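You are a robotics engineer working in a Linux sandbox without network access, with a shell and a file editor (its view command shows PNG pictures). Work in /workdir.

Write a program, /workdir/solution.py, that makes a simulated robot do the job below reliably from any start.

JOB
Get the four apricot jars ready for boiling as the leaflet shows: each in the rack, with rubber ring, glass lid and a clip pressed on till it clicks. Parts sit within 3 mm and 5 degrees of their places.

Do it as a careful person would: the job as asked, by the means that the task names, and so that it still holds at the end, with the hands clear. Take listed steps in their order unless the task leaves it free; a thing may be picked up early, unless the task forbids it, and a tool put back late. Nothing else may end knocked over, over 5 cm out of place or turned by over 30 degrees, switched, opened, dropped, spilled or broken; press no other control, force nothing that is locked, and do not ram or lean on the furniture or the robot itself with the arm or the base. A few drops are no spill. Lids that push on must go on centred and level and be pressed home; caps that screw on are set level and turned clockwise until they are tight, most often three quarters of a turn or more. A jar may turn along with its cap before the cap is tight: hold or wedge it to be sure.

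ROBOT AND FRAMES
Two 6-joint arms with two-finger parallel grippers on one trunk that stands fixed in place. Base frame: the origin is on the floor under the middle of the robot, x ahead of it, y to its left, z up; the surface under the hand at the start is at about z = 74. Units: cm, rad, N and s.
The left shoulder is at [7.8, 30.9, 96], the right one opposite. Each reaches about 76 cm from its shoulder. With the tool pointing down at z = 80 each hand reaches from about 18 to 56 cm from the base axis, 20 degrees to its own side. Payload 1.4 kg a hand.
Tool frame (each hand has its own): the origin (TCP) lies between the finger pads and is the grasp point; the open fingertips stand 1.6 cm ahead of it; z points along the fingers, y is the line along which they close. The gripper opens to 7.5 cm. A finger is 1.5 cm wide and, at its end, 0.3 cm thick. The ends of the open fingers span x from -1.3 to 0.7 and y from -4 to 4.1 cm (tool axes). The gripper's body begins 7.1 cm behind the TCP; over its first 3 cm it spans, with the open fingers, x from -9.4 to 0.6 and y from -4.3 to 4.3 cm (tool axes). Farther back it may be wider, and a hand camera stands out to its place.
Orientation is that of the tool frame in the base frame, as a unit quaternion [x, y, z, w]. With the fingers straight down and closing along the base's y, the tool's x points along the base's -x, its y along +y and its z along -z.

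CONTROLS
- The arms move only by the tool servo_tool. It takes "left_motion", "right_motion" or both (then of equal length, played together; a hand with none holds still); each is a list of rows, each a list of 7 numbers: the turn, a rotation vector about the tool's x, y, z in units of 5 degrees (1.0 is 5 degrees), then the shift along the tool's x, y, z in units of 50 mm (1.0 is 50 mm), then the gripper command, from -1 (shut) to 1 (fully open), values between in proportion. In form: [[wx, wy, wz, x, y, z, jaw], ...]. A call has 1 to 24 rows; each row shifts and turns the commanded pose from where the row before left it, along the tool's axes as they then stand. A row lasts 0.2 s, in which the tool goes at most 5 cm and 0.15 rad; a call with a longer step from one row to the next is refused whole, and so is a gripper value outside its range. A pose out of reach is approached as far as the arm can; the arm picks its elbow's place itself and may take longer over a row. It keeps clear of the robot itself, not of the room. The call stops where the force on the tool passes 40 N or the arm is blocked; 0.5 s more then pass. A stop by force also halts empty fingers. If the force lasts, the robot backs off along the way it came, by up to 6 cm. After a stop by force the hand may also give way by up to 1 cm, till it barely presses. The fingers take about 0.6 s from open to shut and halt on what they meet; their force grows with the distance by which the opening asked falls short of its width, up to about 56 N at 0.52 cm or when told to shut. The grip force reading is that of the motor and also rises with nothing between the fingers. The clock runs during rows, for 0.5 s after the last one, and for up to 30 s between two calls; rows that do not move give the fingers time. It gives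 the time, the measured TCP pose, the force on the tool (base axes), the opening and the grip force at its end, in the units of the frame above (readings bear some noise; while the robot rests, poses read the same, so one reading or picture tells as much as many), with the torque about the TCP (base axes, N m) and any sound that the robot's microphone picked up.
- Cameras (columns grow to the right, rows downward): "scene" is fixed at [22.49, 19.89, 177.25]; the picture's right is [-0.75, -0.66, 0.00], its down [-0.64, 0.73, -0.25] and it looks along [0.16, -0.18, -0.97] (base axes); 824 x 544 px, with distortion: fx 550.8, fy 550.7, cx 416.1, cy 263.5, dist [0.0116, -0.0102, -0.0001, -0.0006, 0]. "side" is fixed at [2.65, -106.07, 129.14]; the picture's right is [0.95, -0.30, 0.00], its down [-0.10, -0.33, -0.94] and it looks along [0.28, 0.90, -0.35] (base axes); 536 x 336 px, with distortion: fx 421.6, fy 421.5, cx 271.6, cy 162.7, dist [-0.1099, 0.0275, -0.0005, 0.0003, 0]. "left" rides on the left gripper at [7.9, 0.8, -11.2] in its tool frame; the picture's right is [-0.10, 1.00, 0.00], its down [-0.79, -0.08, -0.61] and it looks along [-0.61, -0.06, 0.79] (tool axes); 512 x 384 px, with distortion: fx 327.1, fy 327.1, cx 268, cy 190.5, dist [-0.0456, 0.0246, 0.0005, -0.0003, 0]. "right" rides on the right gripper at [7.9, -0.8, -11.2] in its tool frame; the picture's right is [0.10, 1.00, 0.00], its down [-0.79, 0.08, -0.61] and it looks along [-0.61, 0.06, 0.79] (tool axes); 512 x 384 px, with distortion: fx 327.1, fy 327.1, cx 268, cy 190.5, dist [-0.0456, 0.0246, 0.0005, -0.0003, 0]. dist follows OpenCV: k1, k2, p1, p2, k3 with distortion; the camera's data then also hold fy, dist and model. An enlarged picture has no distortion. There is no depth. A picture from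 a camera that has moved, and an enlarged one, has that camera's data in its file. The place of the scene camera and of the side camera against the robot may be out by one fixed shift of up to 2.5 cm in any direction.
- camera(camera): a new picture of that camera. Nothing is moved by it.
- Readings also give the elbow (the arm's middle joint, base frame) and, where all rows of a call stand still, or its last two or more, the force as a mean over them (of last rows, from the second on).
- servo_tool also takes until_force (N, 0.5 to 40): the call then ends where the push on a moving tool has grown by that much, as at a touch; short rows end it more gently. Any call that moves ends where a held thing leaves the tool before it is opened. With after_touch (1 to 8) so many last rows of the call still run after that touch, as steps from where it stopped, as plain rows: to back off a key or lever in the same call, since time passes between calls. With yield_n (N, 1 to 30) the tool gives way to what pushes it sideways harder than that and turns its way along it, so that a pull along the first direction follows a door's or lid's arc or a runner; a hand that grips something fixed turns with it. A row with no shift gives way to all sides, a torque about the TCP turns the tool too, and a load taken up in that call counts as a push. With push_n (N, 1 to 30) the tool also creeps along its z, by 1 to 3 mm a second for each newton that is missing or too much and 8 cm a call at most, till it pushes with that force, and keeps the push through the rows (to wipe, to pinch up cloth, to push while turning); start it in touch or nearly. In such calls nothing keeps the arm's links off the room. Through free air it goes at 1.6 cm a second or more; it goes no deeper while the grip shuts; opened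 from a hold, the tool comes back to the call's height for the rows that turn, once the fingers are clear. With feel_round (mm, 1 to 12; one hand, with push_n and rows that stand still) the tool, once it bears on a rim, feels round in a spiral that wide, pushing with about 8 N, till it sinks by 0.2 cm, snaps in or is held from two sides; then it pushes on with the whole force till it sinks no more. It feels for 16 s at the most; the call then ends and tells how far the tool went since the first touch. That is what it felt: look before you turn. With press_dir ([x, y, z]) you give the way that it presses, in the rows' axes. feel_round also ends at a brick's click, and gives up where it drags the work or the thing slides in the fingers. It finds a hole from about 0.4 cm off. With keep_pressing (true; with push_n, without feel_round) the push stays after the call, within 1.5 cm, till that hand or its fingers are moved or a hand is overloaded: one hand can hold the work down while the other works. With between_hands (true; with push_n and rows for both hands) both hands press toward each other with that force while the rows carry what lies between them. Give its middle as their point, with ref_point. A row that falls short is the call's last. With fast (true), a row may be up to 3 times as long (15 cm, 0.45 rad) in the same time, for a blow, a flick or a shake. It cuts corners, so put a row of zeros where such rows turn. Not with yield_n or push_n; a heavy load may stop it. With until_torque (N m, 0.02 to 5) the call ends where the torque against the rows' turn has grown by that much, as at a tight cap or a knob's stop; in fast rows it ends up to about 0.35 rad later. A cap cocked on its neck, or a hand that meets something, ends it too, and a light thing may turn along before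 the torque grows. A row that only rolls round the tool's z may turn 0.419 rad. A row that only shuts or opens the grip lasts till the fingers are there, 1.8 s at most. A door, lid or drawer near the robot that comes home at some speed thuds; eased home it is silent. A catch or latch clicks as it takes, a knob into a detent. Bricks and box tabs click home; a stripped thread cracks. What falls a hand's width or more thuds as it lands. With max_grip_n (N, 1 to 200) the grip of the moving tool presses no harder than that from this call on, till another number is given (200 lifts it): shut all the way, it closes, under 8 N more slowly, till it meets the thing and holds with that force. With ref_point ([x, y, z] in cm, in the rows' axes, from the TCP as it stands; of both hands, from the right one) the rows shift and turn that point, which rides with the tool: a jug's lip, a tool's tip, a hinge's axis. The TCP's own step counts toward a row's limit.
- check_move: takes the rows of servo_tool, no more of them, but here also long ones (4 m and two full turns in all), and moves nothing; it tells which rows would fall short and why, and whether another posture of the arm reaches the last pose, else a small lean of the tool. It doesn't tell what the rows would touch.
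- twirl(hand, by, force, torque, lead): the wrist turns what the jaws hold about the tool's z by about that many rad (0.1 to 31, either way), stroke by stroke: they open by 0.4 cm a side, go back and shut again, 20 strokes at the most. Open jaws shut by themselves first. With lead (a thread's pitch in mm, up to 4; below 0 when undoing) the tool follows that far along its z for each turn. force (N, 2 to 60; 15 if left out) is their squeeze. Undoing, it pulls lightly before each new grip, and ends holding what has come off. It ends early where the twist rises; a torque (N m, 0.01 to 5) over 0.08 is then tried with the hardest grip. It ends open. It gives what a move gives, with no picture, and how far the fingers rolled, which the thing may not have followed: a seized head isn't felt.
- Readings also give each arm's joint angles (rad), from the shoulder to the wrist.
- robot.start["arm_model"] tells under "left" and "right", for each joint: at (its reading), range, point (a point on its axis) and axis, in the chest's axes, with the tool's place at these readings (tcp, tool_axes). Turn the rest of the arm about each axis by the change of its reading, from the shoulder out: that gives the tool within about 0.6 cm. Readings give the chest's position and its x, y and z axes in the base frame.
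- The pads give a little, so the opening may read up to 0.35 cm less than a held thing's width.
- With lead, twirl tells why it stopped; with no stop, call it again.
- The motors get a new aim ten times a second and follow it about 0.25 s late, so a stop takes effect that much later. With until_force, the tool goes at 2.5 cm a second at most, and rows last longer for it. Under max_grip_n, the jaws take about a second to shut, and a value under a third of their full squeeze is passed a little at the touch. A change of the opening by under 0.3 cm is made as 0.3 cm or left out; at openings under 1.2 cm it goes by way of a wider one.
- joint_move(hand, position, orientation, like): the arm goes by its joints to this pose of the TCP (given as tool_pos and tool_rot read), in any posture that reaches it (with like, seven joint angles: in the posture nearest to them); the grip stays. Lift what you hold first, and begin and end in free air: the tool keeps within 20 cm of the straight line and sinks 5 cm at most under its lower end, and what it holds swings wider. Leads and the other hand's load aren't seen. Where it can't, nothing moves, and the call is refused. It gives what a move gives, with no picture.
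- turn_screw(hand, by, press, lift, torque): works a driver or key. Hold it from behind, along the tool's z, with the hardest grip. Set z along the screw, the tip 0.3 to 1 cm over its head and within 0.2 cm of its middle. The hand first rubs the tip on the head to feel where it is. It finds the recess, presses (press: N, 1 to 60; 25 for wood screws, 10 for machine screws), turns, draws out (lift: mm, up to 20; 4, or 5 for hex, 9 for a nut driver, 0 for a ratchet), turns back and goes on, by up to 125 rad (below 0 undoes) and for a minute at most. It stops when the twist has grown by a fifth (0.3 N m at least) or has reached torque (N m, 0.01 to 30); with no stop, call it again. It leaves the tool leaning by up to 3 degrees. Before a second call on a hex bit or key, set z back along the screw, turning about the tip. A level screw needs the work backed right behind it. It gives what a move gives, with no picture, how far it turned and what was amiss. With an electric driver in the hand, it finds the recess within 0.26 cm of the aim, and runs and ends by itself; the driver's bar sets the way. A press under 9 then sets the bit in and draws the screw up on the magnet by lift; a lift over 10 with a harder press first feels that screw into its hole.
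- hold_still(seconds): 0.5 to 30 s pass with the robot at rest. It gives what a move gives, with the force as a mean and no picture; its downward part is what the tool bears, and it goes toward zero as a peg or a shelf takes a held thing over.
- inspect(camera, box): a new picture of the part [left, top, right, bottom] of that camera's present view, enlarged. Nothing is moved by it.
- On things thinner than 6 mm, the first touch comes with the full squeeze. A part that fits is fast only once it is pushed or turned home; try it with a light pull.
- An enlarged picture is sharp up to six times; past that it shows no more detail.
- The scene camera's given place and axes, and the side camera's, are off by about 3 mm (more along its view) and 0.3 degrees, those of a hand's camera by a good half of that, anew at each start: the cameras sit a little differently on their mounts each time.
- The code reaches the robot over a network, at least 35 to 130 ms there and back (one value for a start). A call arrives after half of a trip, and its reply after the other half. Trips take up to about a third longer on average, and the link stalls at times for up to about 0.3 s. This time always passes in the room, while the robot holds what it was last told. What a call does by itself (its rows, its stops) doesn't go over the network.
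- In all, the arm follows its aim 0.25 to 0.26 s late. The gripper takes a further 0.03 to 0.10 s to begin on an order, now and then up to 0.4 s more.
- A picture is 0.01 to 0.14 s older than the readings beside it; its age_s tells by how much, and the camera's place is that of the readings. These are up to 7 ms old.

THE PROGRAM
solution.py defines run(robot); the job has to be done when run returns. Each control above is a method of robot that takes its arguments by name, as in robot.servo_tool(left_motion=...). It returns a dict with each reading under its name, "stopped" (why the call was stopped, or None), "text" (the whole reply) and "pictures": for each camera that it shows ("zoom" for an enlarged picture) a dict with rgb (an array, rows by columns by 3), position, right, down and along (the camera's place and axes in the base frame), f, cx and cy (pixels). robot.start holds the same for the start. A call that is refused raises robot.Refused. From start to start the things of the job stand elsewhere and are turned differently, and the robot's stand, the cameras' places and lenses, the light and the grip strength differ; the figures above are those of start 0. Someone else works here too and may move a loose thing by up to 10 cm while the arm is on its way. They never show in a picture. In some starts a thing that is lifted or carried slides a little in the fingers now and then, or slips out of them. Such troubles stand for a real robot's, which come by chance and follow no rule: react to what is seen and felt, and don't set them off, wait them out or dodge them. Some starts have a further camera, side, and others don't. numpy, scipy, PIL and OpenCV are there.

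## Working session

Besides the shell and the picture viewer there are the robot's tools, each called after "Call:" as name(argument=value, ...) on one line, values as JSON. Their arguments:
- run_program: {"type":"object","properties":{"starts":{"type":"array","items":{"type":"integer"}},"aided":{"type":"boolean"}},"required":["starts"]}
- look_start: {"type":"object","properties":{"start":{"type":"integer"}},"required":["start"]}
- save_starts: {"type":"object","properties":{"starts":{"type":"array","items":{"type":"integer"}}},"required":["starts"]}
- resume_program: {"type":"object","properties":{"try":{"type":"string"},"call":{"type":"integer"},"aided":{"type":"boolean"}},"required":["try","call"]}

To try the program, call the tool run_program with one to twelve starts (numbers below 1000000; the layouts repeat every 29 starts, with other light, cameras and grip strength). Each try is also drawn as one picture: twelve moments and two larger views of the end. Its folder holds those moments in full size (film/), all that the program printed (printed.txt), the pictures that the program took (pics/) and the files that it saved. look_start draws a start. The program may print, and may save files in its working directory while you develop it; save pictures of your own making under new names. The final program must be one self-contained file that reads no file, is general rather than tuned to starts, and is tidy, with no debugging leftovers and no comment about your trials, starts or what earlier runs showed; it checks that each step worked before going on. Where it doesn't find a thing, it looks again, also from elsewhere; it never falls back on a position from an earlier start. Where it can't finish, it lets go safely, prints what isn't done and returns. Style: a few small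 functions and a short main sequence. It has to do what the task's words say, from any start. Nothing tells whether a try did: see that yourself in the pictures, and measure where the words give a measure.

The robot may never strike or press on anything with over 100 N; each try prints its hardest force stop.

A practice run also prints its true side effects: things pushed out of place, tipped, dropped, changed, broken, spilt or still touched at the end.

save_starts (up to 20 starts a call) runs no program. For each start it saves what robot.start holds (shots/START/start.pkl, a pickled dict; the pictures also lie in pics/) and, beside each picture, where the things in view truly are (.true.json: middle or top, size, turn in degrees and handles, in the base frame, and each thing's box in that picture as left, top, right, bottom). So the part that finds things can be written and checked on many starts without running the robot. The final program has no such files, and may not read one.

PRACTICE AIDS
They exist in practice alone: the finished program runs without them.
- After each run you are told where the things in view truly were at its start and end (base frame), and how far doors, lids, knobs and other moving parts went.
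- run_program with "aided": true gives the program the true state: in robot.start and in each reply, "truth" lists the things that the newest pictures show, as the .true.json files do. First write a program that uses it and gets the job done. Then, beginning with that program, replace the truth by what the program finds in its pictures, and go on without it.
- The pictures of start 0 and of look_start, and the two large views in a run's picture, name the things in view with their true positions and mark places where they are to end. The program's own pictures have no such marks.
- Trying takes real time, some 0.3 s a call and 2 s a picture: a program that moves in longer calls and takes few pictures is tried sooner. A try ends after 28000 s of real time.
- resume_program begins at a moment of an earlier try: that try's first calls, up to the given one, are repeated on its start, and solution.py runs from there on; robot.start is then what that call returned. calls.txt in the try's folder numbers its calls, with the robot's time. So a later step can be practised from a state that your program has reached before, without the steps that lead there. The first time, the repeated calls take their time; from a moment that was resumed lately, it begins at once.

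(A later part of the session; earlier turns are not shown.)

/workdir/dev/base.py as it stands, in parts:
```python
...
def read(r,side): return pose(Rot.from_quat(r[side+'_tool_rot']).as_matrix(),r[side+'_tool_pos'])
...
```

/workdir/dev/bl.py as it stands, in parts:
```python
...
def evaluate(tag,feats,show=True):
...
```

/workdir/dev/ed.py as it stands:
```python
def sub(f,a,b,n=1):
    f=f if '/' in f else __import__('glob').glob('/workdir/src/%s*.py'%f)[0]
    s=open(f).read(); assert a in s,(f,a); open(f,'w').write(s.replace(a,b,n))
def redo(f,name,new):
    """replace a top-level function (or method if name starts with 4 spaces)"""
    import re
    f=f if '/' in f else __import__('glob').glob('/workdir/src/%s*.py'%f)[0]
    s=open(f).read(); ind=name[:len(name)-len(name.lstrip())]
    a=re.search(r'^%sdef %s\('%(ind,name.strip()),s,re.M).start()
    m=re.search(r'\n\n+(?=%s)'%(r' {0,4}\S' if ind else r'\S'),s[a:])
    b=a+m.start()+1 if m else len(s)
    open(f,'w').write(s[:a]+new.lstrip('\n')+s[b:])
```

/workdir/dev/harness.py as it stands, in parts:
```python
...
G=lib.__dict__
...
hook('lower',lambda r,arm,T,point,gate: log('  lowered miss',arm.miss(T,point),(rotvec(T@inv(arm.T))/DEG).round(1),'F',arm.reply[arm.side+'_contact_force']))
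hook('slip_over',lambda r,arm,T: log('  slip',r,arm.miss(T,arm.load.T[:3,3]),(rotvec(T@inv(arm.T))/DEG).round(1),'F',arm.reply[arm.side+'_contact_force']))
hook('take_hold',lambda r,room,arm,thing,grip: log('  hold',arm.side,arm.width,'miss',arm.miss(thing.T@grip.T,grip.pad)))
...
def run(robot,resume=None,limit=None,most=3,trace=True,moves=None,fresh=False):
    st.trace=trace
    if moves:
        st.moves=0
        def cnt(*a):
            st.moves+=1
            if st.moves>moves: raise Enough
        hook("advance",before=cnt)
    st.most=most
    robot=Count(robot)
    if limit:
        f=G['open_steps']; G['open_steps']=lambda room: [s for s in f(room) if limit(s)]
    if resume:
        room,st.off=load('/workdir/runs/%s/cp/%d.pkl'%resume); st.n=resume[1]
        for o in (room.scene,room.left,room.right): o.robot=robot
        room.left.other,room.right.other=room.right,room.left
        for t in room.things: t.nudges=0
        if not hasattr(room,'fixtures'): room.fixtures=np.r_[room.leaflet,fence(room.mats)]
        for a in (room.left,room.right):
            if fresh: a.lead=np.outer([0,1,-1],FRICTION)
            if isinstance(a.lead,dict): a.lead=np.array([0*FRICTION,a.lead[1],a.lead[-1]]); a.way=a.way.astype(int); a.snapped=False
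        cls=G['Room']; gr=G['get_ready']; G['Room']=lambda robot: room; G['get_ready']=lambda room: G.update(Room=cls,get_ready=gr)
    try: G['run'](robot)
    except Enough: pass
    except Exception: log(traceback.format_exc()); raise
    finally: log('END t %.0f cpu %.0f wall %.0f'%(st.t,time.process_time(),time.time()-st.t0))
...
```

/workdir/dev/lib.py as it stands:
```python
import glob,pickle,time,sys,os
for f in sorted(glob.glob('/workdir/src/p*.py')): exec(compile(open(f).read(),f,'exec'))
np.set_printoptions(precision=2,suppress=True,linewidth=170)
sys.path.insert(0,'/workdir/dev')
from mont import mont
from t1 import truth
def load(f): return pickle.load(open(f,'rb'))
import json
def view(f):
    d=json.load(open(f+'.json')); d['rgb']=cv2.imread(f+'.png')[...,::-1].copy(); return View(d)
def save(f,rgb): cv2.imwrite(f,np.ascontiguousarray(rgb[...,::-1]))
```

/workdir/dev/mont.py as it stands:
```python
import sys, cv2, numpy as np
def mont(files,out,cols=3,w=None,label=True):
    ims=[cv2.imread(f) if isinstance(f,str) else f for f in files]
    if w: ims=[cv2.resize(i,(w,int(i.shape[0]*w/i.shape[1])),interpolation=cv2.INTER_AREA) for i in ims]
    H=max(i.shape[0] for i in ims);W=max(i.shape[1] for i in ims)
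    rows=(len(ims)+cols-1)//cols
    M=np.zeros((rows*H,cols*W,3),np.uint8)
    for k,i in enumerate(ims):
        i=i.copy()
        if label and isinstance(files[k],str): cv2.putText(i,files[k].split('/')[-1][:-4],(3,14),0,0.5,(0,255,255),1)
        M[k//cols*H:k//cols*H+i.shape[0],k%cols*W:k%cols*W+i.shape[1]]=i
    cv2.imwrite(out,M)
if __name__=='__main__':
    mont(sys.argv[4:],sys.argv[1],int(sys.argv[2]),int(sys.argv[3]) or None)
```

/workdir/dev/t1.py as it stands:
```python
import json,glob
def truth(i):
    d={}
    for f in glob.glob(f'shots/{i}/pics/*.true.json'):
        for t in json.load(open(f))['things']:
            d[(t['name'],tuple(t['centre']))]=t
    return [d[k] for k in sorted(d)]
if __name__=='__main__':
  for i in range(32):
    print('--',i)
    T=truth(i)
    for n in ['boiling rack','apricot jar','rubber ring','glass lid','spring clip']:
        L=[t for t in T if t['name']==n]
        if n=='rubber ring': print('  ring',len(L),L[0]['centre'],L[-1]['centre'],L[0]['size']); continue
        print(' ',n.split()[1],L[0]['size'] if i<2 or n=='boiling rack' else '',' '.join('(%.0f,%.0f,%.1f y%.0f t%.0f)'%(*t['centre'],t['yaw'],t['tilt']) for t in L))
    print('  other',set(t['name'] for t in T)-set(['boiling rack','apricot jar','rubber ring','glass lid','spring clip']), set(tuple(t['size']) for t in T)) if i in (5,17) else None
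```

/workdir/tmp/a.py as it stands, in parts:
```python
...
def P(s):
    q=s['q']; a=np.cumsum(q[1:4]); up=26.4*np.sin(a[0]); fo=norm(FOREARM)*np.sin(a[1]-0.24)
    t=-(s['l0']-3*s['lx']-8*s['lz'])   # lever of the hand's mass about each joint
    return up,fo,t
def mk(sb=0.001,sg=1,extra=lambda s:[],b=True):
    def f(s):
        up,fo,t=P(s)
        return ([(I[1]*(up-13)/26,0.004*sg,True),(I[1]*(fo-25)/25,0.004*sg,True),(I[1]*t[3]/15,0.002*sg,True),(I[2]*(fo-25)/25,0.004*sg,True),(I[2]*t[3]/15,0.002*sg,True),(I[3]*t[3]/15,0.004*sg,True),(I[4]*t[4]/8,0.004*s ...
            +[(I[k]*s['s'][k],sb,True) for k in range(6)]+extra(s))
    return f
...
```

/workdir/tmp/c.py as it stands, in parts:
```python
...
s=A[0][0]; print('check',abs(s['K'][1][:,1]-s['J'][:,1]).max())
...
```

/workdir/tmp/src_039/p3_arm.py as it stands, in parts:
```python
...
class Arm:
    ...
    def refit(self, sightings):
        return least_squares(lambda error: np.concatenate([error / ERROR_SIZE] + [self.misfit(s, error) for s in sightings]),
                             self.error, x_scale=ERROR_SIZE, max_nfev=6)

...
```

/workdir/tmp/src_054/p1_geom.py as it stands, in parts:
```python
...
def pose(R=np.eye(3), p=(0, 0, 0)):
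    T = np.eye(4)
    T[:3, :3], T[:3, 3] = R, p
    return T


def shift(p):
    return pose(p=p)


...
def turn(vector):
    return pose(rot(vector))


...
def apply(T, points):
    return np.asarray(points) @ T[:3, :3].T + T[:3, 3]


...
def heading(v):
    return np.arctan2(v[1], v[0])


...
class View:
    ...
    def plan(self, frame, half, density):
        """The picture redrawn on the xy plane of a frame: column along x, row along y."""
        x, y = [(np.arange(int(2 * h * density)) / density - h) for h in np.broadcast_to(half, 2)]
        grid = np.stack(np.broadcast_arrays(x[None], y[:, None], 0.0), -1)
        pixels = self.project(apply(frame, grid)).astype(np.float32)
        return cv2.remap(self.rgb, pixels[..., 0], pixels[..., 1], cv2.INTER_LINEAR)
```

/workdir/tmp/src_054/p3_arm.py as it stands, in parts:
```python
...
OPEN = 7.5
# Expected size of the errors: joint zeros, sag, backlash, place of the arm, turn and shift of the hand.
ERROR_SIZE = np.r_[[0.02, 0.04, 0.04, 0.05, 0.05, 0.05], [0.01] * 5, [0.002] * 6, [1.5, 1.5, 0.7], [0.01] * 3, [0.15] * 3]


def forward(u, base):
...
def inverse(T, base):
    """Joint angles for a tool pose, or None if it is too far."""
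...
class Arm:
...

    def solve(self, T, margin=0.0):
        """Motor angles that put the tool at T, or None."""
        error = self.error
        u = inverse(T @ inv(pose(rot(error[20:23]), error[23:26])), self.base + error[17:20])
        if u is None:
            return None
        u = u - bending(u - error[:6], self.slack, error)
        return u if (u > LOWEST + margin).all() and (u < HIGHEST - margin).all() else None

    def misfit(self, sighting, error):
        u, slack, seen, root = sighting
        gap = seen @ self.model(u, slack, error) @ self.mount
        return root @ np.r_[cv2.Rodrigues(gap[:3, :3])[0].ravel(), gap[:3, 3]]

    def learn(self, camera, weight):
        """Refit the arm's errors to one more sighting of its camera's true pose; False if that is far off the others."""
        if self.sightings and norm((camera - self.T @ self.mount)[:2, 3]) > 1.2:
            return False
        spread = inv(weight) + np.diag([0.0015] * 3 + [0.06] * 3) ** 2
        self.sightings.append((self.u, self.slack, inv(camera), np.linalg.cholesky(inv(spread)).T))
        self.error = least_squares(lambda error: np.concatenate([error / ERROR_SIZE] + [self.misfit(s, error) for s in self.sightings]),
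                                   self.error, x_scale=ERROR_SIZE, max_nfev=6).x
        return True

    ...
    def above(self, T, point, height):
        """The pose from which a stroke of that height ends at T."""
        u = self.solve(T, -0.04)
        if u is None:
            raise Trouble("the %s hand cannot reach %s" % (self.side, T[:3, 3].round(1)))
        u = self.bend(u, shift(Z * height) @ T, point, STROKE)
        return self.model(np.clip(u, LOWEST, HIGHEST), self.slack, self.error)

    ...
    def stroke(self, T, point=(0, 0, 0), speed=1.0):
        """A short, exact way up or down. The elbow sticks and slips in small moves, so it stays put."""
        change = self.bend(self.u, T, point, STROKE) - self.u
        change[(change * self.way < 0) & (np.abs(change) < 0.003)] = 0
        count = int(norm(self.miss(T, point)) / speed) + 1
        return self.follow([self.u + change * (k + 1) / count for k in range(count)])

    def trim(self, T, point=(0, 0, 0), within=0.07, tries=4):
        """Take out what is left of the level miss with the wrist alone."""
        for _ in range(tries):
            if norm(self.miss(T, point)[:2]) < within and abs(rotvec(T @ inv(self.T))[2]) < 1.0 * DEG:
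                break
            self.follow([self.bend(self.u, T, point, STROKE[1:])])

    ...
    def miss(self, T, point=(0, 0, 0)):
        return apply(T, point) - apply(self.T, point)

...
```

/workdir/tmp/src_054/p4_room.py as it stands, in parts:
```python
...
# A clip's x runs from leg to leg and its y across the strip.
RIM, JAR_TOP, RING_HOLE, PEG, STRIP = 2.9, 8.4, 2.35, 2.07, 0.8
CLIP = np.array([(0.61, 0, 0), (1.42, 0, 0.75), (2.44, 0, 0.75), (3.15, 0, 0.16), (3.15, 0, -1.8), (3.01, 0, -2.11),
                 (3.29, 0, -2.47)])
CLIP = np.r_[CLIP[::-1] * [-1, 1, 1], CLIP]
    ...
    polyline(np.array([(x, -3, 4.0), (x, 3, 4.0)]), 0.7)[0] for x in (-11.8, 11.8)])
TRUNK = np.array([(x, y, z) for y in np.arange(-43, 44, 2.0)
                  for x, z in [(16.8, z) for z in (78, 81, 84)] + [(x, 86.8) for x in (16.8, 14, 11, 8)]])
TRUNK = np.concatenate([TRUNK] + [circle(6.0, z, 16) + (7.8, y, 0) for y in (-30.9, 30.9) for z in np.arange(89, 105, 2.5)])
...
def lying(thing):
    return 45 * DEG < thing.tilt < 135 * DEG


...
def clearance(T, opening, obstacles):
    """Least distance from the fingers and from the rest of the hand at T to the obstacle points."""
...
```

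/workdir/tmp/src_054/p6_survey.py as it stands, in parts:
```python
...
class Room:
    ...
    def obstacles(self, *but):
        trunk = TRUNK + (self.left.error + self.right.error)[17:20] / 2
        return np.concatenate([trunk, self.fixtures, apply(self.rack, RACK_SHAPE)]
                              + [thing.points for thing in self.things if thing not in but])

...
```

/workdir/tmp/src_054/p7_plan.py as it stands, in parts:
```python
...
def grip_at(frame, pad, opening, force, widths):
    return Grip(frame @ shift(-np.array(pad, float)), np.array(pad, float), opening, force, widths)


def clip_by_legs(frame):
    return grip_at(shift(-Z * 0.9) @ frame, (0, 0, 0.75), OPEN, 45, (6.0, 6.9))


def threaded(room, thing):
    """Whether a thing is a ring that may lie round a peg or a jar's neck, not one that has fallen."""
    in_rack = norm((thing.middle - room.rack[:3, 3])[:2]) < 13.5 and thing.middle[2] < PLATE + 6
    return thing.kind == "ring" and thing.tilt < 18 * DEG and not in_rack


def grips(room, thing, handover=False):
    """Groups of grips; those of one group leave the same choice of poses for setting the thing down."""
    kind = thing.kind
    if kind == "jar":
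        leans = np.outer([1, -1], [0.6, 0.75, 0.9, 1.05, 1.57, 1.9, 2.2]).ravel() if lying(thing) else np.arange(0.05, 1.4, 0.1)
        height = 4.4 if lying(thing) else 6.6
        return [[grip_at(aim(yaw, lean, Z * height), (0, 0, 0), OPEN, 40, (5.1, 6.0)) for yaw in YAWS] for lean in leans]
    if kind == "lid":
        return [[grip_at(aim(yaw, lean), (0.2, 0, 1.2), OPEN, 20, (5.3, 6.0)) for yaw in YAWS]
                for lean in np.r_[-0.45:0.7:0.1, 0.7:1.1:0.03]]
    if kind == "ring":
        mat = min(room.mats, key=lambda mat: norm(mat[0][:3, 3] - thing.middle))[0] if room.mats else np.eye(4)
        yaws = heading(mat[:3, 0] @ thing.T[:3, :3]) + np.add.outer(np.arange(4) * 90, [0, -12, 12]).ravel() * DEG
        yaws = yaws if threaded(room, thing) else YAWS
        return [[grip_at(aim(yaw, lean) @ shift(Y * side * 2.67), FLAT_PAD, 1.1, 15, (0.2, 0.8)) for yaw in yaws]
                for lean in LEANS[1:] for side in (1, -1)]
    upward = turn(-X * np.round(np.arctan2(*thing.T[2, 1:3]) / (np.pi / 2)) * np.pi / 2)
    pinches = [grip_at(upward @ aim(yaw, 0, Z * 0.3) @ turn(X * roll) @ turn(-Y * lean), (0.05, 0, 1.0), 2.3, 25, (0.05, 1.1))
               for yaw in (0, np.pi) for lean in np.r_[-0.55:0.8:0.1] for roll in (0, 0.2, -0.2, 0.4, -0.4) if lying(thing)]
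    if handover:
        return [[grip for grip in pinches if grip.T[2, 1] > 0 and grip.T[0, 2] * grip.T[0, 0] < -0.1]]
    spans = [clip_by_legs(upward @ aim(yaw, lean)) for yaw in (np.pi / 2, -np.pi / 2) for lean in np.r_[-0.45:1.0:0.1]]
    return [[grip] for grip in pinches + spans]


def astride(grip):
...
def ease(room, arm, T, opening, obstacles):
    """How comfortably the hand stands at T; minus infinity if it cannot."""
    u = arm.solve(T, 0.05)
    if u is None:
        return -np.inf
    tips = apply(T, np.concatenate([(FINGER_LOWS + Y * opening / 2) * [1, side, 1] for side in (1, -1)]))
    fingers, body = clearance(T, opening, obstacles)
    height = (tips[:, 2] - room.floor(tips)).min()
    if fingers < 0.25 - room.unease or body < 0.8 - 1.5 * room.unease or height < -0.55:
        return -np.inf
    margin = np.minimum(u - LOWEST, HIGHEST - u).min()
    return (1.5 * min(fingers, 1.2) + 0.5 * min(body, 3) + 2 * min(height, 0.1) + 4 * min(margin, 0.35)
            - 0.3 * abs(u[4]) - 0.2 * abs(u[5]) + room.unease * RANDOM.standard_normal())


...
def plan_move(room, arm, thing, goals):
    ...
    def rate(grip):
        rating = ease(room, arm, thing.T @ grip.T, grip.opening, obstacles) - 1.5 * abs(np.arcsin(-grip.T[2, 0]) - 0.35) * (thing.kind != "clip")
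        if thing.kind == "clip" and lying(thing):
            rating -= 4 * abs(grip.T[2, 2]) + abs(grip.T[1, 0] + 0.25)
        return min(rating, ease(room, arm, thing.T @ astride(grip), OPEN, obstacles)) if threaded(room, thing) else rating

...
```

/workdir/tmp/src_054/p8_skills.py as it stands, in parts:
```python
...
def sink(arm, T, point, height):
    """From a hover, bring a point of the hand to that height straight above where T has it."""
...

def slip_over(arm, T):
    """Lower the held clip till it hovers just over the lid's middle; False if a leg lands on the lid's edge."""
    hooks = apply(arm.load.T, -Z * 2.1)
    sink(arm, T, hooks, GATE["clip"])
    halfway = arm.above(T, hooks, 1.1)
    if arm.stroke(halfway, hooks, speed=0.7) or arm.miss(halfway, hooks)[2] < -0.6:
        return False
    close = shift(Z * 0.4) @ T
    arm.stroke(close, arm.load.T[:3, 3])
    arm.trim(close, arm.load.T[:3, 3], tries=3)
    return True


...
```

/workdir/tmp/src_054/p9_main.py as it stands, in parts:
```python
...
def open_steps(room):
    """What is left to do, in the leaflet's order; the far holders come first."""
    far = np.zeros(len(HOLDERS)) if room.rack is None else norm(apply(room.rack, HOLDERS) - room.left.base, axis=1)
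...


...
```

```bash
cd /workdir && cat > tmp/d.py <<'E'
src=open('/workdir/tmp/c.py').read().split("if __name__")[0]; exec(src)
def tilt(s,sg=0.012): return [(s['K'][0][:,c],sg) for c in (0,1)]
def test2(tag,cols,feats=base,show=False):
    def design(s,f):
        a,b=od(s,f); c=cols(s); return np.c_[a,np.array([v*sg for v,sg in c]).T],np.c_[b,np.array([v for v,sg in c]).T]
    bl.design=design; r=evaluate(tag,feats,show); bl.design=od; return r
if len(sys.argv)<2:
  for sg in (0.006,0.012,0.025): n1=test2('tilt %g'%sg,lambda s:tilt(s,sg),show=True)
  n1=test2('',tilt)
  for f in range(1,7): print('frame',f,[ '%.0f'%(test2('',lambda s:tilt(s)+[(s['K'][f][:,c],0.005 if c<3 else 0.2)])-n1) for c in range(6)])
  for sb in (0.0002,0.001,0.002): test2('sb %g'%sb,tilt,mk(sb,0.5),True)
  for sg in (0.2,1,2): test2('sg %g'%sg,tilt,mk(0.0005,sg),True)
  test2('tanh',tilt,mk(0.0005,0.5,extra=lambda s:[(I[k]*np.tanh(P(s)[2][k]/0.5),0.001,True) for k in (3,4,5)]),True)
  test2('gain',tilt,mk(0.0005,0.5,extra=lambda s:[(I[k]*(s['u'][k]-[0,0.3,1.7,0.7,0,0][k]),0.002,True) for k in range(6)]),True)
  test2('old feats',tilt,lambda s: sag(s,0.003,True)+[(I[k]*s['s'][k],0.0005,True) for k in range(6)],True)
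E
dev/py tmp/d.py
```

```text
check 0.08147621469220431
base                       nll 5096  loo tip med 0.168 p90 0.398  rot 0.25 mean [-0.7  30.26  5.37 15.13 -2.71  8.74 -2.27 -3.27 -0.3  -0.95 -1.19 -1.43 -0.95]
tilt 0.006                 nll 3172  loo tip med 0.065 p90 0.130  rot 0.14 mean [  4.23  -0.96  -0.7   11.44   4.23   5.55   7.65  -3.3   -0.82  -0.47  -0.34  -1.3   -0.26  -0.51 -16.68]
tilt 0.012                 nll 3221  loo tip med 0.064 p90 0.130  rot 0.14 mean [  4.19  -0.7   -0.75  11.34   4.1    5.75   7.63  -3.3   -0.83  -0.48  -0.36  -1.3   -0.26  -0.52 -16.52]
tilt 0.025                 nll 3296  loo tip med 0.064 p90 0.130  rot 0.14 mean [  4.17  -0.62  -0.8   11.27   4.06   5.83   7.62  -3.3   -0.83  -0.49  -0.37  -1.29  -0.26  -0.55 -16.43]
frame 1 ['22', '-5', '1', '21', '30', '-0']
frame 2 ['47', '-2', '44', '2', '30', '42']
frame 3 ['38', '-2', '32', '3', '30', '30']
frame 4 ['0', '0', '22', '22', '30', '19']
frame 5 ['0', '3', '-1', '22', '41', '17']
frame 6 ['6', '6', '0', '23', '24', '17']
sb 0.0002                  nll 3226  loo tip med 0.065 p90 0.126  rot 0.15 mean [  4.28  -0.27  -0.55  10.35   3.96   5.71   7.6   -3.3   -0.83  -0.48  -0.37  -1.3   -0.26  -0.52 -16.53]
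sb 0.001                   nll 3269  loo tip med 0.065 p90 0.137  rot 0.15 mean [  4.08  -0.66  -0.92  12.09   4.25   5.86   7.61  -3.29  -0.82  -0.49  -0.35  -1.29  -0.26  -0.52 -16.47]
sb 0.002                   nll 3398  loo tip med 0.068 p90 0.146  rot 0.15 mean [  3.98  -0.13  -0.97  12.2    4.3    6.04   7.56  -3.28  -0.8   -0.5   -0.33  -1.28  -0.25  -0.51 -16.42]
sg 0.2                     nll 3208  loo tip med 0.064 p90 0.129  rot 0.14 mean [  4.17  -0.25  -0.97  10.92   4.32   5.57   7.73  -3.3   -0.81  -0.51  -0.41  -1.29  -0.26  -0.59 -16.53]
sg 1                       nll 3256  loo tip med 0.064 p90 0.132  rot 0.15 mean [  4.23  -0.84  -0.53  11.87   4.02   5.9    7.48  -3.3   -0.83  -0.45  -0.31  -1.31  -0.27  -0.48 -16.51]
sg 2                       nll 3329  loo tip med 0.064 p90 0.133  rot 0.15 mean [  4.28  -0.52  -0.41  12.43   4.22   5.92   7.2   -3.29  -0.81  -0.42  -0.26  -1.33  -0.27  -0.52 -16.51]
tanh                       nll 3216  loo tip med 0.063 p90 0.124  rot 0.14 mean [  4.31  -0.81  -0.39   9.93   3.88   3.     5.1   -3.3   -0.82  -0.47  -0.38  -1.24  -0.28   1.15   0.75   0.3   -0.44 -16.49]
gain                       nll 3246  loo tip med 0.064 p90 0.130  rot 0.15 mean [  3.95  -1.84   0.09   8.41   2.66   8.89   6.09  -3.12  -0.87  -0.49  -0.4   -1.3   -0.39  -0.62   0.61   0.52   2.12  -1.67   0.16  -0.46 -16.96]
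old feats                  nll 3237  loo tip med 0.063 p90 0.130  rot 0.14 mean [  4.18   4.45   3.82   9.72   7.49  -3.32  -0.87  -0.48  -0.35  -1.33  -0.23  -0.72 -16.15]
```

```bash
cd /workdir && cat > tmp/f.py <<'E'
sys_argv=__import__('sys').argv; sys_argv.append('x')
exec(open('/workdir/tmp/d.py').read())
fx=lambda s: sag(s,1e-5,True)+[(I[k]*s['s'][k],1e-5,True) for k in range(6)]
for sg in (0.001,0.002,0.004,0.008): test2('fixed tilt %g'%sg,lambda s:tilt(s,sg),fx,True)
# per-arm estimates
def design(s,f):
    a,b=od(s,f); c=tilt(s,0.004); return np.c_[a,np.array([v*sg for v,sg in c]).T],np.c_[b,np.array([v for v,sg in c]).T]
B=[]
for L in A:
    Pp=[design(s,fx) for s in L]
    O=np.concatenate([s['root']@p[0] for s,p in zip(L,Pp)]); Gm=np.concatenate([s['root']@p[1] for s,p in zip(L,Pp)]); y=np.concatenate([s['root']@s['y'] for s in L]); B.append((O,Gm,y,inv(O@O.T+np.eye(len(y)))))
m=np.linalg.solve(sum(G.T@K@G for O,G,y,K in B)+np.eye(13)*1e-3,sum(G.T@K@y for O,G,y,K in B))
Xs=np.array([O.T@K@(y-G@m) for O,G,y,K in B]); keep=list(range(15))+[26,27]
print('mean/sigma',Xs.mean(0)[keep]); print('std/sigma',Xs.std(0)[keep]); print('chi2/dof',np.percentile([(y-G@m)@K@(y-G@m)/len(y) for O,G,y,K in B],[10,50,90,100]))
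print('left/right tilt',Xs[::2,26:].mean(0)*4,Xs[1::2,26:].mean(0)*4,np.corrcoef(Xs[::2,26],Xs[1::2,26])[0,1],np.corrcoef(Xs[::2,27],Xs[1::2,27])[0,1])
E
dev/py tmp/f.py; grep -n "error" src/p[4-9]*.py dev/dry.py dev/harness.py | grep -v "errors\b" | cut -c1-170
```

```text
check 0.08147621469220431
base                       nll 5096  loo tip med 0.168 p90 0.398  rot 0.25 mean [-0.7  30.26  5.37 15.13 -2.71  8.74 -2.27 -3.27 -0.3  -0.95 -1.19 -1.43 -0.95]
fixed tilt 0.001           nll 3311  loo tip med 0.079 p90 0.155  rot 0.16 mean [  4.6    5.43  -0.73   9.25   8.38  -3.34  -0.78  -0.41  -0.34  -1.35  -0.17  -0.87 -17.36]
fixed tilt 0.002           nll 3212  loo tip med 0.069 p90 0.130  rot 0.15 mean [  4.49   6.1   -0.     9.4    8.11  -3.34  -0.8   -0.47  -0.38  -1.35  -0.19  -0.84 -16.99]
fixed tilt 0.004           nll 3167  loo tip med 0.064 p90 0.122  rot 0.15 mean [  4.37   6.44   0.75   9.52   7.87  -3.34  -0.82  -0.51  -0.41  -1.34  -0.2   -0.82 -16.58]
fixed tilt 0.008           nll 3192  loo tip med 0.064 p90 0.120  rot 0.15 mean [  4.31   6.67   1.07   9.6    7.75  -3.33  -0.83  -0.52  -0.43  -1.32  -0.21  -0.83 -16.31]
mean/sigma [-0.04  0.25  0.1   0.16 -0.06 -0.12  0.15  0.11 -0.3   0.04 -0.12 -0.02 -0.3  -0.02  0.07 -0.   -0.  ]
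std/sigma [0.45 0.1  0.15 0.82 0.54 0.69 0.91 0.57 0.21 0.16 0.27 0.14 0.24 0.23 0.26 0.67 1.11]
chi2/dof [0.3  0.48 0.96 1.92]
left/right tilt [0.08 0.04] [-0.08 -0.04] 0.09004709932293514 -0.19745401261838788
src/p6_survey.py:138:        trunk = TRUNK + (self.left.error + self.right.error)[17:20] / 2
src/p7_plan.py:267:        via = arm.model(u, arm.slack, arm.error)
src/p7_plan.py:281:        gaps = np.array([leeway(arm, arm.model(u, arm.slack, arm.error), obstacles)
src/p8_skills.py:69:            arm.sightings, arm.error, odd = [], 0 * arm.error, 0
dev/harness.py:77:hook('learn',lambda r,arm,C,W: log('  cal',arm.side,arm.T[:3,3].round(0),*st.inn,'fit',np.array([norm(arm.misfit(s,arm.error)) for s in arm.sightings]).
```

```bash
cd /workdir && grep -B3 -A2 "robot's body" runs/054_start111/log.txt | cut -c1-200; cat > tmp/e.py <<'E'
from ed import *
sub('p3','''# Expected size of the errors: joint zeros, sag, backlash, place of the arm, turn and shift of the hand.
ERROR_SIZE = np.r_[[0.02, 0.04, 0.04, 0.05, 0.05, 0.05], [0.01] * 5, [0.002] * 6, [1.5, 1.5, 0.7], [0.01] * 3, [0.15] * 3]
''','''BACKLASH = np.array([0.0033, 0.0008, 0.0005, 0.0004, 0.0013, 0.0002])
SHOULDER_TILT = -0.0165
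# Expected size of an arm's errors: the joints' zeros, the turn and shift of the shoulder, and those of the hand.
ERROR_SIZE = np.r_[[0.015] * 3, [0.05] * 3, [0.004, 0.005, 0.001], [1.5, 1.5, 0.7], [0.007] * 3, [0.1] * 3]
''')
redo('p3','bending','''
def bending(u, slack):
    """How far weight and backlash set the links off the motors' angles."""
    upper, fore, hand = np.sin(np.cumsum(u[1:4]) - [0, 0.24, 0])
    sideways = np.sin(u[4]) * np.cos(u[1:4].sum())
    return np.array([0, 4.4 * upper + 6.4 * fore, 4 * fore, 9.5 * hand, 8 * sideways, 0]) / 1000 - BACKLASH * slack
''')
redo('p3','    model','''
    def shoulder(self, error):
        return pose(rot(error[6:9] + Y * SHOULDER_TILT), self.base + error[9:12])

    def model(self, u, slack, error):
        return self.shoulder(error) @ forward(u + error[:6] + bending(u, slack), 0) @ pose(rot(error[12:15]), error[15:])
''')
redo('p3','    solve','''
    def solve(self, T, margin=0.0):
        """Motor angles that put the tool at T, or None."""
        u = inverse(self.ends[0] @ T @ self.ends[1], 0)
        if u is None:
            return None
        u = u - self.error[:6] - bending(u - self.error[:6], self.slack)
        return u if (u > LOWEST + margin).all() and (u < HIGHEST - margin).all() else None
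''')
sub('p3','''        u = inverse(self.ends[0] @ T @ self.ends[1], 0)
        if u is None:
            return None
        u = u - self.error[:6] - bending(u - self.error[:6], self.slack)
''','''        error = self.error
        u = inverse(inv(self.shoulder(error)) @ T @ inv(pose(rot(error[12:15]), error[15:])), 0)
        if u is None:
            return None
        u = u - error[:6] - bending(u - error[:6], self.slack)
''')
sub('p3','np.diag([0.0015] * 3 + [0.06] * 3)','np.diag([0.0012] * 3 + [0.05] * 3)')
sub('p6','(self.left.error + self.right.error)[17:20] / 2','(self.left.error + self.right.error)[9:12] / 2')
sub('p4','''TRUNK = np.array([(x, y, z) for y in np.arange(-43, 44, 2.0)
                  for x, z in [(16.8, z) for z in (78, 81, 84)] + [(x, 86.8) for x in (16.8, 14, 11, 8)]])''',
'''TRUNK_FRONT = 16.8
TRUNK = np.array([(TRUNK_FRONT - back, y, z) for y in np.arange(-43, 44, 2.0)
                  for back, z in [(0, 78), (0, 81), (0, 84), (0, 86.8), (2.8, 86.8), (5.8, 86.8), (8.8, 86.8)]])''')
sub('p7','''    if fingers < 0.25 - room.unease or body < 0.8 - 1.5 * room.unease or height < -0.55:
''','''    under_trunk = tips[:, 0].min() < TRUNK_FRONT + arm.error[9] + 0.5
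    if fingers < 0.25 - room.unease or body < 0.8 - room.unease or height < -0.55 or under_trunk:
''')
sub('p7','''    pinches = [grip_at(upward @ aim(yaw, 0, Z * 0.3) @ turn(X * roll) @ turn(-Y * lean), (0.05, 0, 1.0), 2.3, 25, (0.05, 1.1))
               for yaw in (0, np.pi) for lean in np.r_[-0.55:0.8:0.1] for roll in (0, 0.2, -0.2, 0.4, -0.4) if lying(thing)]
    if handover:
        return [[grip for grip in pinches if grip.T[2, 1] > 0 and grip.T[0, 2] * grip.T[0, 0] < -0.1]]
    spans = [clip_by_legs(upward @ aim(yaw, lean)) for yaw in (np.pi / 2, -np.pi / 2) for lean in np.r_[-0.45:1.0:0.1]]
    return [[grip] for grip in pinches + spans]
''','''    if handover:
        return [[grip for grip in pinches(upward) if grip.T[2, 1] > 0 and grip.T[0, 2] * grip.T[0, 0] < -0.1]]
    spans = [clip_by_legs(upward @ aim(yaw, lean)) for yaw in (np.pi / 2, -np.pi / 2) for lean in np.r_[-0.45:1.0:0.1]]
    strips = [upward] + [shift((x, 0, -0.9)) @ upward @ turn(Z * np.pi / 2) for x in (-LEG, LEG)]
    return [[grip] for grip in spans + [grip for strip in strips if lying(thing) for grip in pinches(strip)]]
''')
sub('p7','''def threaded(room, thing):''','''def pinches(strip):
    """Grips from above on a piece of a lying clip's strip, which runs along the x of that upright frame."""
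    return [grip_at(strip @ aim(yaw, 0, Z * 0.3) @ turn(X * roll) @ turn(-Y * lean), (0.05, 0, 1.0), 2.3, 25, (0.05, 1.1))
            for yaw in (0, np.pi) for lean in np.r_[-0.55:0.8:0.1] for roll in (0, 0.2, -0.2, 0.4, -0.4)]


def threaded(room, thing):''')
sub('p7','''            rating -= 4 * abs(grip.T[2, 2]) + abs(grip.T[1, 0] + 0.25)
''','''            rating -= 4 * abs(grip.T[2, 2]) + abs(grip.T[1, 0] + 0.25) + abs(apply(grip.T, grip.pad)[0])
''')
sub('p4','RIM, JAR_TOP, RING_HOLE, PEG, STRIP = 2.9, 8.4, 2.35, 2.07, 0.8','RIM, JAR_TOP, RING_HOLE, PEG, STRIP, LEG = 2.9, 8.4, 2.35, 2.07, 0.8, 3.15')
sub('p4','(3.15, 0, 0.16), (3.15, 0, -1.8), (3.01, 0, -2.11),\n                 (3.29, 0, -2.47)])','(LEG, 0, 0.16), (LEG, 0, -1.8), (3.01, 0, -2.11), (3.29, 0, -2.47)])')
redo('p8','slip_over','''
def slip_over(arm, T):
    """Lower the held clip till it hovers just over the lid's middle; False if a leg lands on the lid's edge."""
    hooks, middle, close = apply(arm.load.T, -Z * 2.1), arm.load.T[:3, 3], shift(Z * 0.4) @ T
    sink(arm, T, hooks, GATE["clip"])
    for goal, point, short in ((arm.above(T, hooks, 1.1), hooks, 0.6), (close, middle, 1.3)):
        if arm.stroke(goal, point, speed=0.7) or arm.miss(goal, point)[2] < -short or norm(arm.miss(goal, point)[:2]) > 0.7:
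            return False
    arm.trim(close, middle, tries=3)
    return True
''')
sub('/workdir/dev/harness.py',"        for t in room.things: t.nudges=0\n","""        for t in room.things: t.nudges=0
        for a in (room.left,room.right): refit(a)
""")
sub('/workdir/dev/lib.py',"import json","""def refit(a):
    if len(a.error)==len(ERROR_SIZE): return
    a.error=least_squares(lambda error: np.concatenate([error / ERROR_SIZE] + [a.misfit(s, error) for s in a.sightings]),0*ERROR_SIZE,x_scale=ERROR_SIZE).x
import json""")
E
dev/py tmp/e.py; cat > tmp/a.py <<'E'
from lib import *
for r,c in (('054_start111',1081),('054_start110',804),('050_start81',693)):
    room,off=load('/workdir/runs/%s/cp/%d.pkl'%(r,c))
    for a in (room.left,room.right):
        refit(a); print(off,a.error[6:9]*1000,a.error[9:12],np.array([norm(a.misfit(s,a.error)) for s in a.sightings]).round(1))
    if c<1000:
        t=time.time(); m=plan(room,*open_steps(room)[0]); T=m.thing.T@m.grip.T
        print(m.arm.side,m.rating,apply(T,m.grip.pad),'yaw %.0f'%(heading(T[:3,1])/DEG-90),T[:3,2],m.goal[:3,3],clearance(T,2.3,room.obstacles(m.thing)),time.time()-t)
E
dev/py tmp/a.py
```

```text
  60   cal right [20. -8. 95.] [-0.27  0.07 -0.04] [-0.07  0.11 -0.63] fit [1. 1.]
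  61      f travel  n16 want [ -848.   780.  -533.   187.  -741. -1531.] short [ -1. -11.   8.  -1.  -5.  -5.] p [ 41.58 -16.59  87.74] cmd [ -6.  13. -11.  15. -19. -17.] F [-3.0, 0.6, -0.4]
  62   cal right [ 42. -16.  88.] [0.1  0.34 0.36] [ 0.1  -0.54 -0.39] fit [1.5 1.1 1. ]
  64    TEXT right hand out of reach, approached as far as the arm can: row 1 (row 1: the arm would meet the robot's body; short by 0.4 cm and 0.017 rad)
  64      f travel  n25 want [1316. -162.  -66.  182. 1146. 2515.] short [ 11.  12. -27.  27.  15.  36.] p [12.73  5.4  94.62] cmd [ 0. -0.  0.  0.  0.  1.] F [1.2, -2.9, -1.2]
  64   TRAVEL the right hand was held up on its way goal [12.49  5.72 95.  ] [1.54 0.23 1.71 0.98 0.54 1.3 ] at [12.73  5.4  94.62] [1.53 0.22 1.73 0.96 0.52 1.26]
[-0.43 -1.01  0.  ] [ -2.03 -10.09  -0.03] [-0.33 -0.78 -0.16] [1.8 0.9 1.  2.5 1.7 1.2 1.3]
[-0.43 -1.01  0.  ] [-1.61 -2.66  0.  ] [-0.02 -0.46 -0.25] [0.5 1.6 1.7 1.6 1.2 1.1 1.3]
[0.06 1.76 0.  ] [ 0.7   4.25 -0.05] [ 0.92  1.7  -0.26] [2.3 3.5 0.8 1.3 2.2 1.8 1.7]
[0.06 1.76 0.  ] [-1.91 -5.25 -0.03] [-0.4   1.76 -0.02] [1.1 1.7 2.  1.7 0.8 0.8 0.5]
right 3.546632587513016 [20.57 -3.73 75.89] yaw -43 [-0.15  0.04 -0.99] [37.83 -6.76 75.6 ] (np.float64(1.46866503819633), np.float64(0.7686599449132707)) 0.2347254753112793
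[ 1.   -0.31  0.  ] [-0.21  3.42 -0.04] [ 1.84 -0.48 -0.37] [2.6 2.5 1.3 2.1 1.5 2.4 1.6]
[ 1.   -0.31  0.  ] [-4.08 -3.93 -0.03] [ 0.53 -0.23 -0.06] [0.9 1.6 1.2 1.  1.2 2.1 2.1]
right 3.728381532573207 [21.91 -5.39 75.9 ] yaw -43 [-0.17  0.1  -0.98] [37.84 -9.75 75.6 ] (np.float64(1.848966453095101), np.float64(1.1679639399021298)) 0.2287135124206543
```

```bash
cd /workdir && f() { sed -n "/^ *$2 /,/^ *$3 /p" runs/054_start$1/log.txt | grep -v " f \|rack\| id \|SCAN" | sed 's/  */ /g' | cut -c1-140; echo; }; f 44 164 202 | head -16; f 44 436 590 | head -30; f 44 820 830 | head; f 97 146 200 | head -14
```

```text
 164 lowered miss [0.02 0.01 0.06] [-0.1 0.2 -0.1] F [-1.2, 0.2, 1.2]
 165 hold left 5.65 miss [0.03 0.05 0.09]
 168 load jar #0 s0.30 (0.30) w5.65 d [-0.02 -0.05 -0.02] r [1. 3. 1.] tilt 1.3 err [-0.11 -0.01 -0.14] T 0
 169 TROUBLE/PRINT the seat for a jar is not where it was
 172 load jar #0 s0.37 (0.37) w5.65 d [ 0.06 0.05 -0.2 ] r [ 1. -1. 2.] tilt 8.0 err [-0.07 0.1 0.09] T 8
 195 SURVEY [('jar', 1, 0), ('ring', 4, 0), ('lid', 4, 0), ('clip', 4, 0)]
 196 PLAN jar 1 left [36.5 13.9 79.1] tilt 0 yaw 1 lean 20 r9.9 to [45.7 9.5 74.9] yaw -28 lean 20 t 300 cpu 26
 201 see approach jar s0.17 d [ 0.68 -2.73 0.6 ] r4 tilt 4.5 NONE
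 201 TROUBLE/PRINT a jar is not where it was seen
 222 SURVEY [('jar', 1, 0), ('ring', 4, 0), ('lid', 4, 0), ('clip', 4, 0)]
 223 PLAN jar 1 left [33.9 10.1 79.1] tilt 0 yaw -31 lean 20 r10.2 to [45.7 9.5 74.9] yaw -28 lean 20 t 333 cpu 33
 227 see approach jar s0.45 d [-0.02 -0.08 -0.61] r5 tilt 0.9 err [-0.13 0. -0.12] T 0 
 230 lowered miss [-0.02 0.04 -0.01] [-0.6 -0. 0.1] F [-0.3, 0.5, 0.4]
 231 hold left 5.62 miss [0.02 0.02 0.05]
 232 STOP stopped in row 4 (left hand): the held thing left the tool; the commanded pose is now the measured one
 235 load jar #0 s0.05 (0.05) w0.00 d [ 0. -0. 0.] r [ 0. 0. -0.] tilt 4.6
 436 see true_seat jar s0.53 d [ 0.17 -0.19 0.08] r4 tilt 0.8 err [ 0.06 -0.19 0.08] T 0 
 436 seat d [ 0.07 -0.13 0.08]
 443 lowered miss [ 0.05 -0.02 0.06] [-0.3 1.3 -0. ] F [-1.1, 0.3, 0.1]
 446 see install ring s0.67 d [0.31 0.29 0.04] r1 tilt 0.7 err [0.22 0.04 0.17] T 0 
 446 ASKEW ring
 446 PLAN ring 0 left [46.4 -0.4 82.7] tilt 1 yaw -12 lean 21 r9.6 to [46. -0.5 82.6] yaw -27 lean 20 t 619 cpu 53
 449 see approach ring s0.66 d [-0.14 0.02 -0.17] r1 tilt 0.4 err [0.07 0.05 0.01] T 0 
 449 PLAN ring 1 left [59.1 33.1 76.5] tilt 20 yaw 10 lean 35 r9.7 to [45.7 9.5 82.6] yaw -28 lean 20 t 623 cpu 54
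 452 see approach ring s0.79 d [ 0.27 -0.04 -0.71] r3 tilt 20.1 err [-0.26 0.35 -0.15] T 20 
 459 see pick ring s0.71 d [ 0.02 -0.1 0.03] r2 tilt 20.3 err [-0.23 0.24 -0.12] T 20 
 465 lowered miss [-0.6 -0.04 -0.68] [ 1.4 1.4 -0. ] F [-1.3, 0.5, 2.1]
 466 MISSED width 0.0 F [-1.2, 0.3, 1.2]
 468 TROUBLE/PRINT the fingers missed a ring
 493 SURVEY [('jar', 0, 0), ('ring', 0, 1), ('lid', 4, 0), ('clip', 4, 0)]
 562 TROUBLE/PRINT no ring is in sight
 577 SURVEY [('jar', 0, 0), ('ring', 1, 0), ('lid', 4, 0), ('clip', 4, 0)]
 578 PLAN ring 1 left [59.7 32.5 76.5] tilt 20 yaw 15 lean 34 r10.0 to [45.7 9.5 82.6] yaw -14 lean 20 t 751 cpu 90
 581 see approach ring s0.77 d [ 0.12 0.27 -0.78] r2 tilt 19.8 err [-0.18 0.2 -0.15] T 20 
 588 see pick ring s0.72 d [-0.07 -0.01 -0.02] r2 tilt 19.6 err [-0.25 0.19 -0.17] T 20 

 826 load clip #0 s0.31 (0.31) w6.59 d [-0.05 0. 0.03] r [-0. 0. -0.] tilt 1.9
 827 see true_seat lid s0.35 d [ 0.89 -0.17 0.23] r5 tilt 0.1 err [ 0.87 -0.43 0.23] T 0 
 827 seat d [ 0.89 -0.17 0.23]
 827 TROUBLE/PRINT the left hand cannot reach [56.7 9.7 83.7]
 830 load clip #0 s0.44 (0.44) w6.59 d [ 0.05 -0. -0.05] r [ 0. -2. -0.] tilt 8.3

 149 load jar #0 s0.33 (0.33) w5.63 d [ 0.03 -0. 0.06] r [-0. 2. 1.] tilt 1.0 err [ 0.08 -0.23 0.15] T 1
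 151 seat d [0.17 0.01 0.16]
 153 load jar #0 s0.34 (0.34) w5.63 d [ 0.01 -0.01 -0.01] r [1. 0. 2.] tilt 1.9 err [ 0.24 -0.13 0.1 ] T 2
 157 TROUBLE/PRINT the left hand met something on its way down
 160 load jar #0 s0.38 (0.38) w5.62 d [ 0.03 0. -0.04] r [1. 1. 1.] tilt 3.8 err [ 0.24 -0.11 0.35] T 4
 189 SURVEY [('jar', 4, 0), ('ring', 4, 0), ('lid', 4, 0), ('clip', 4, 0)]
 190 PLAN jar 0 left [40.8 14. 78.7] tilt 0 yaw -30 lean 43 r9.3 to [64.1 -0.3 74.9] yaw -26 lean 43 t 265 cpu 81
 194 see approach jar s0.32 d [ 0.6 -0.33 -0.05] r3 tilt 2.0 err [ 0.6 -0.16 -0.01] T 0 
 197 lowered miss [-0.06 0. -0.06] [-0.4 -0.1 -0.1] F [-1.8, 3.2, 1.8]
 198 hold left 5.6 miss [-0.05 0.04 -0.07]
 202 load jar #0 s0.32 (0.32) w5.60 d [ 0.32 0. -0.25] r [0. 3. 1.] tilt 0.3 err [ 0.27 -0.15 0.04] T 0
 204 seat d [0.16 0.05 0.16]
 206 load jar #0 s0.34 (0.34) w5.60 d [ 0.02 -0. -0.07] r [-0. -1. 0.] tilt 2.6 err [ 0.28 -0.11 0.08] T 2
 210 lowered miss [ 0. 0.03 -0.16] [0.5 0.8 0. ] F [-4.8, 3.5, -1.4]
```

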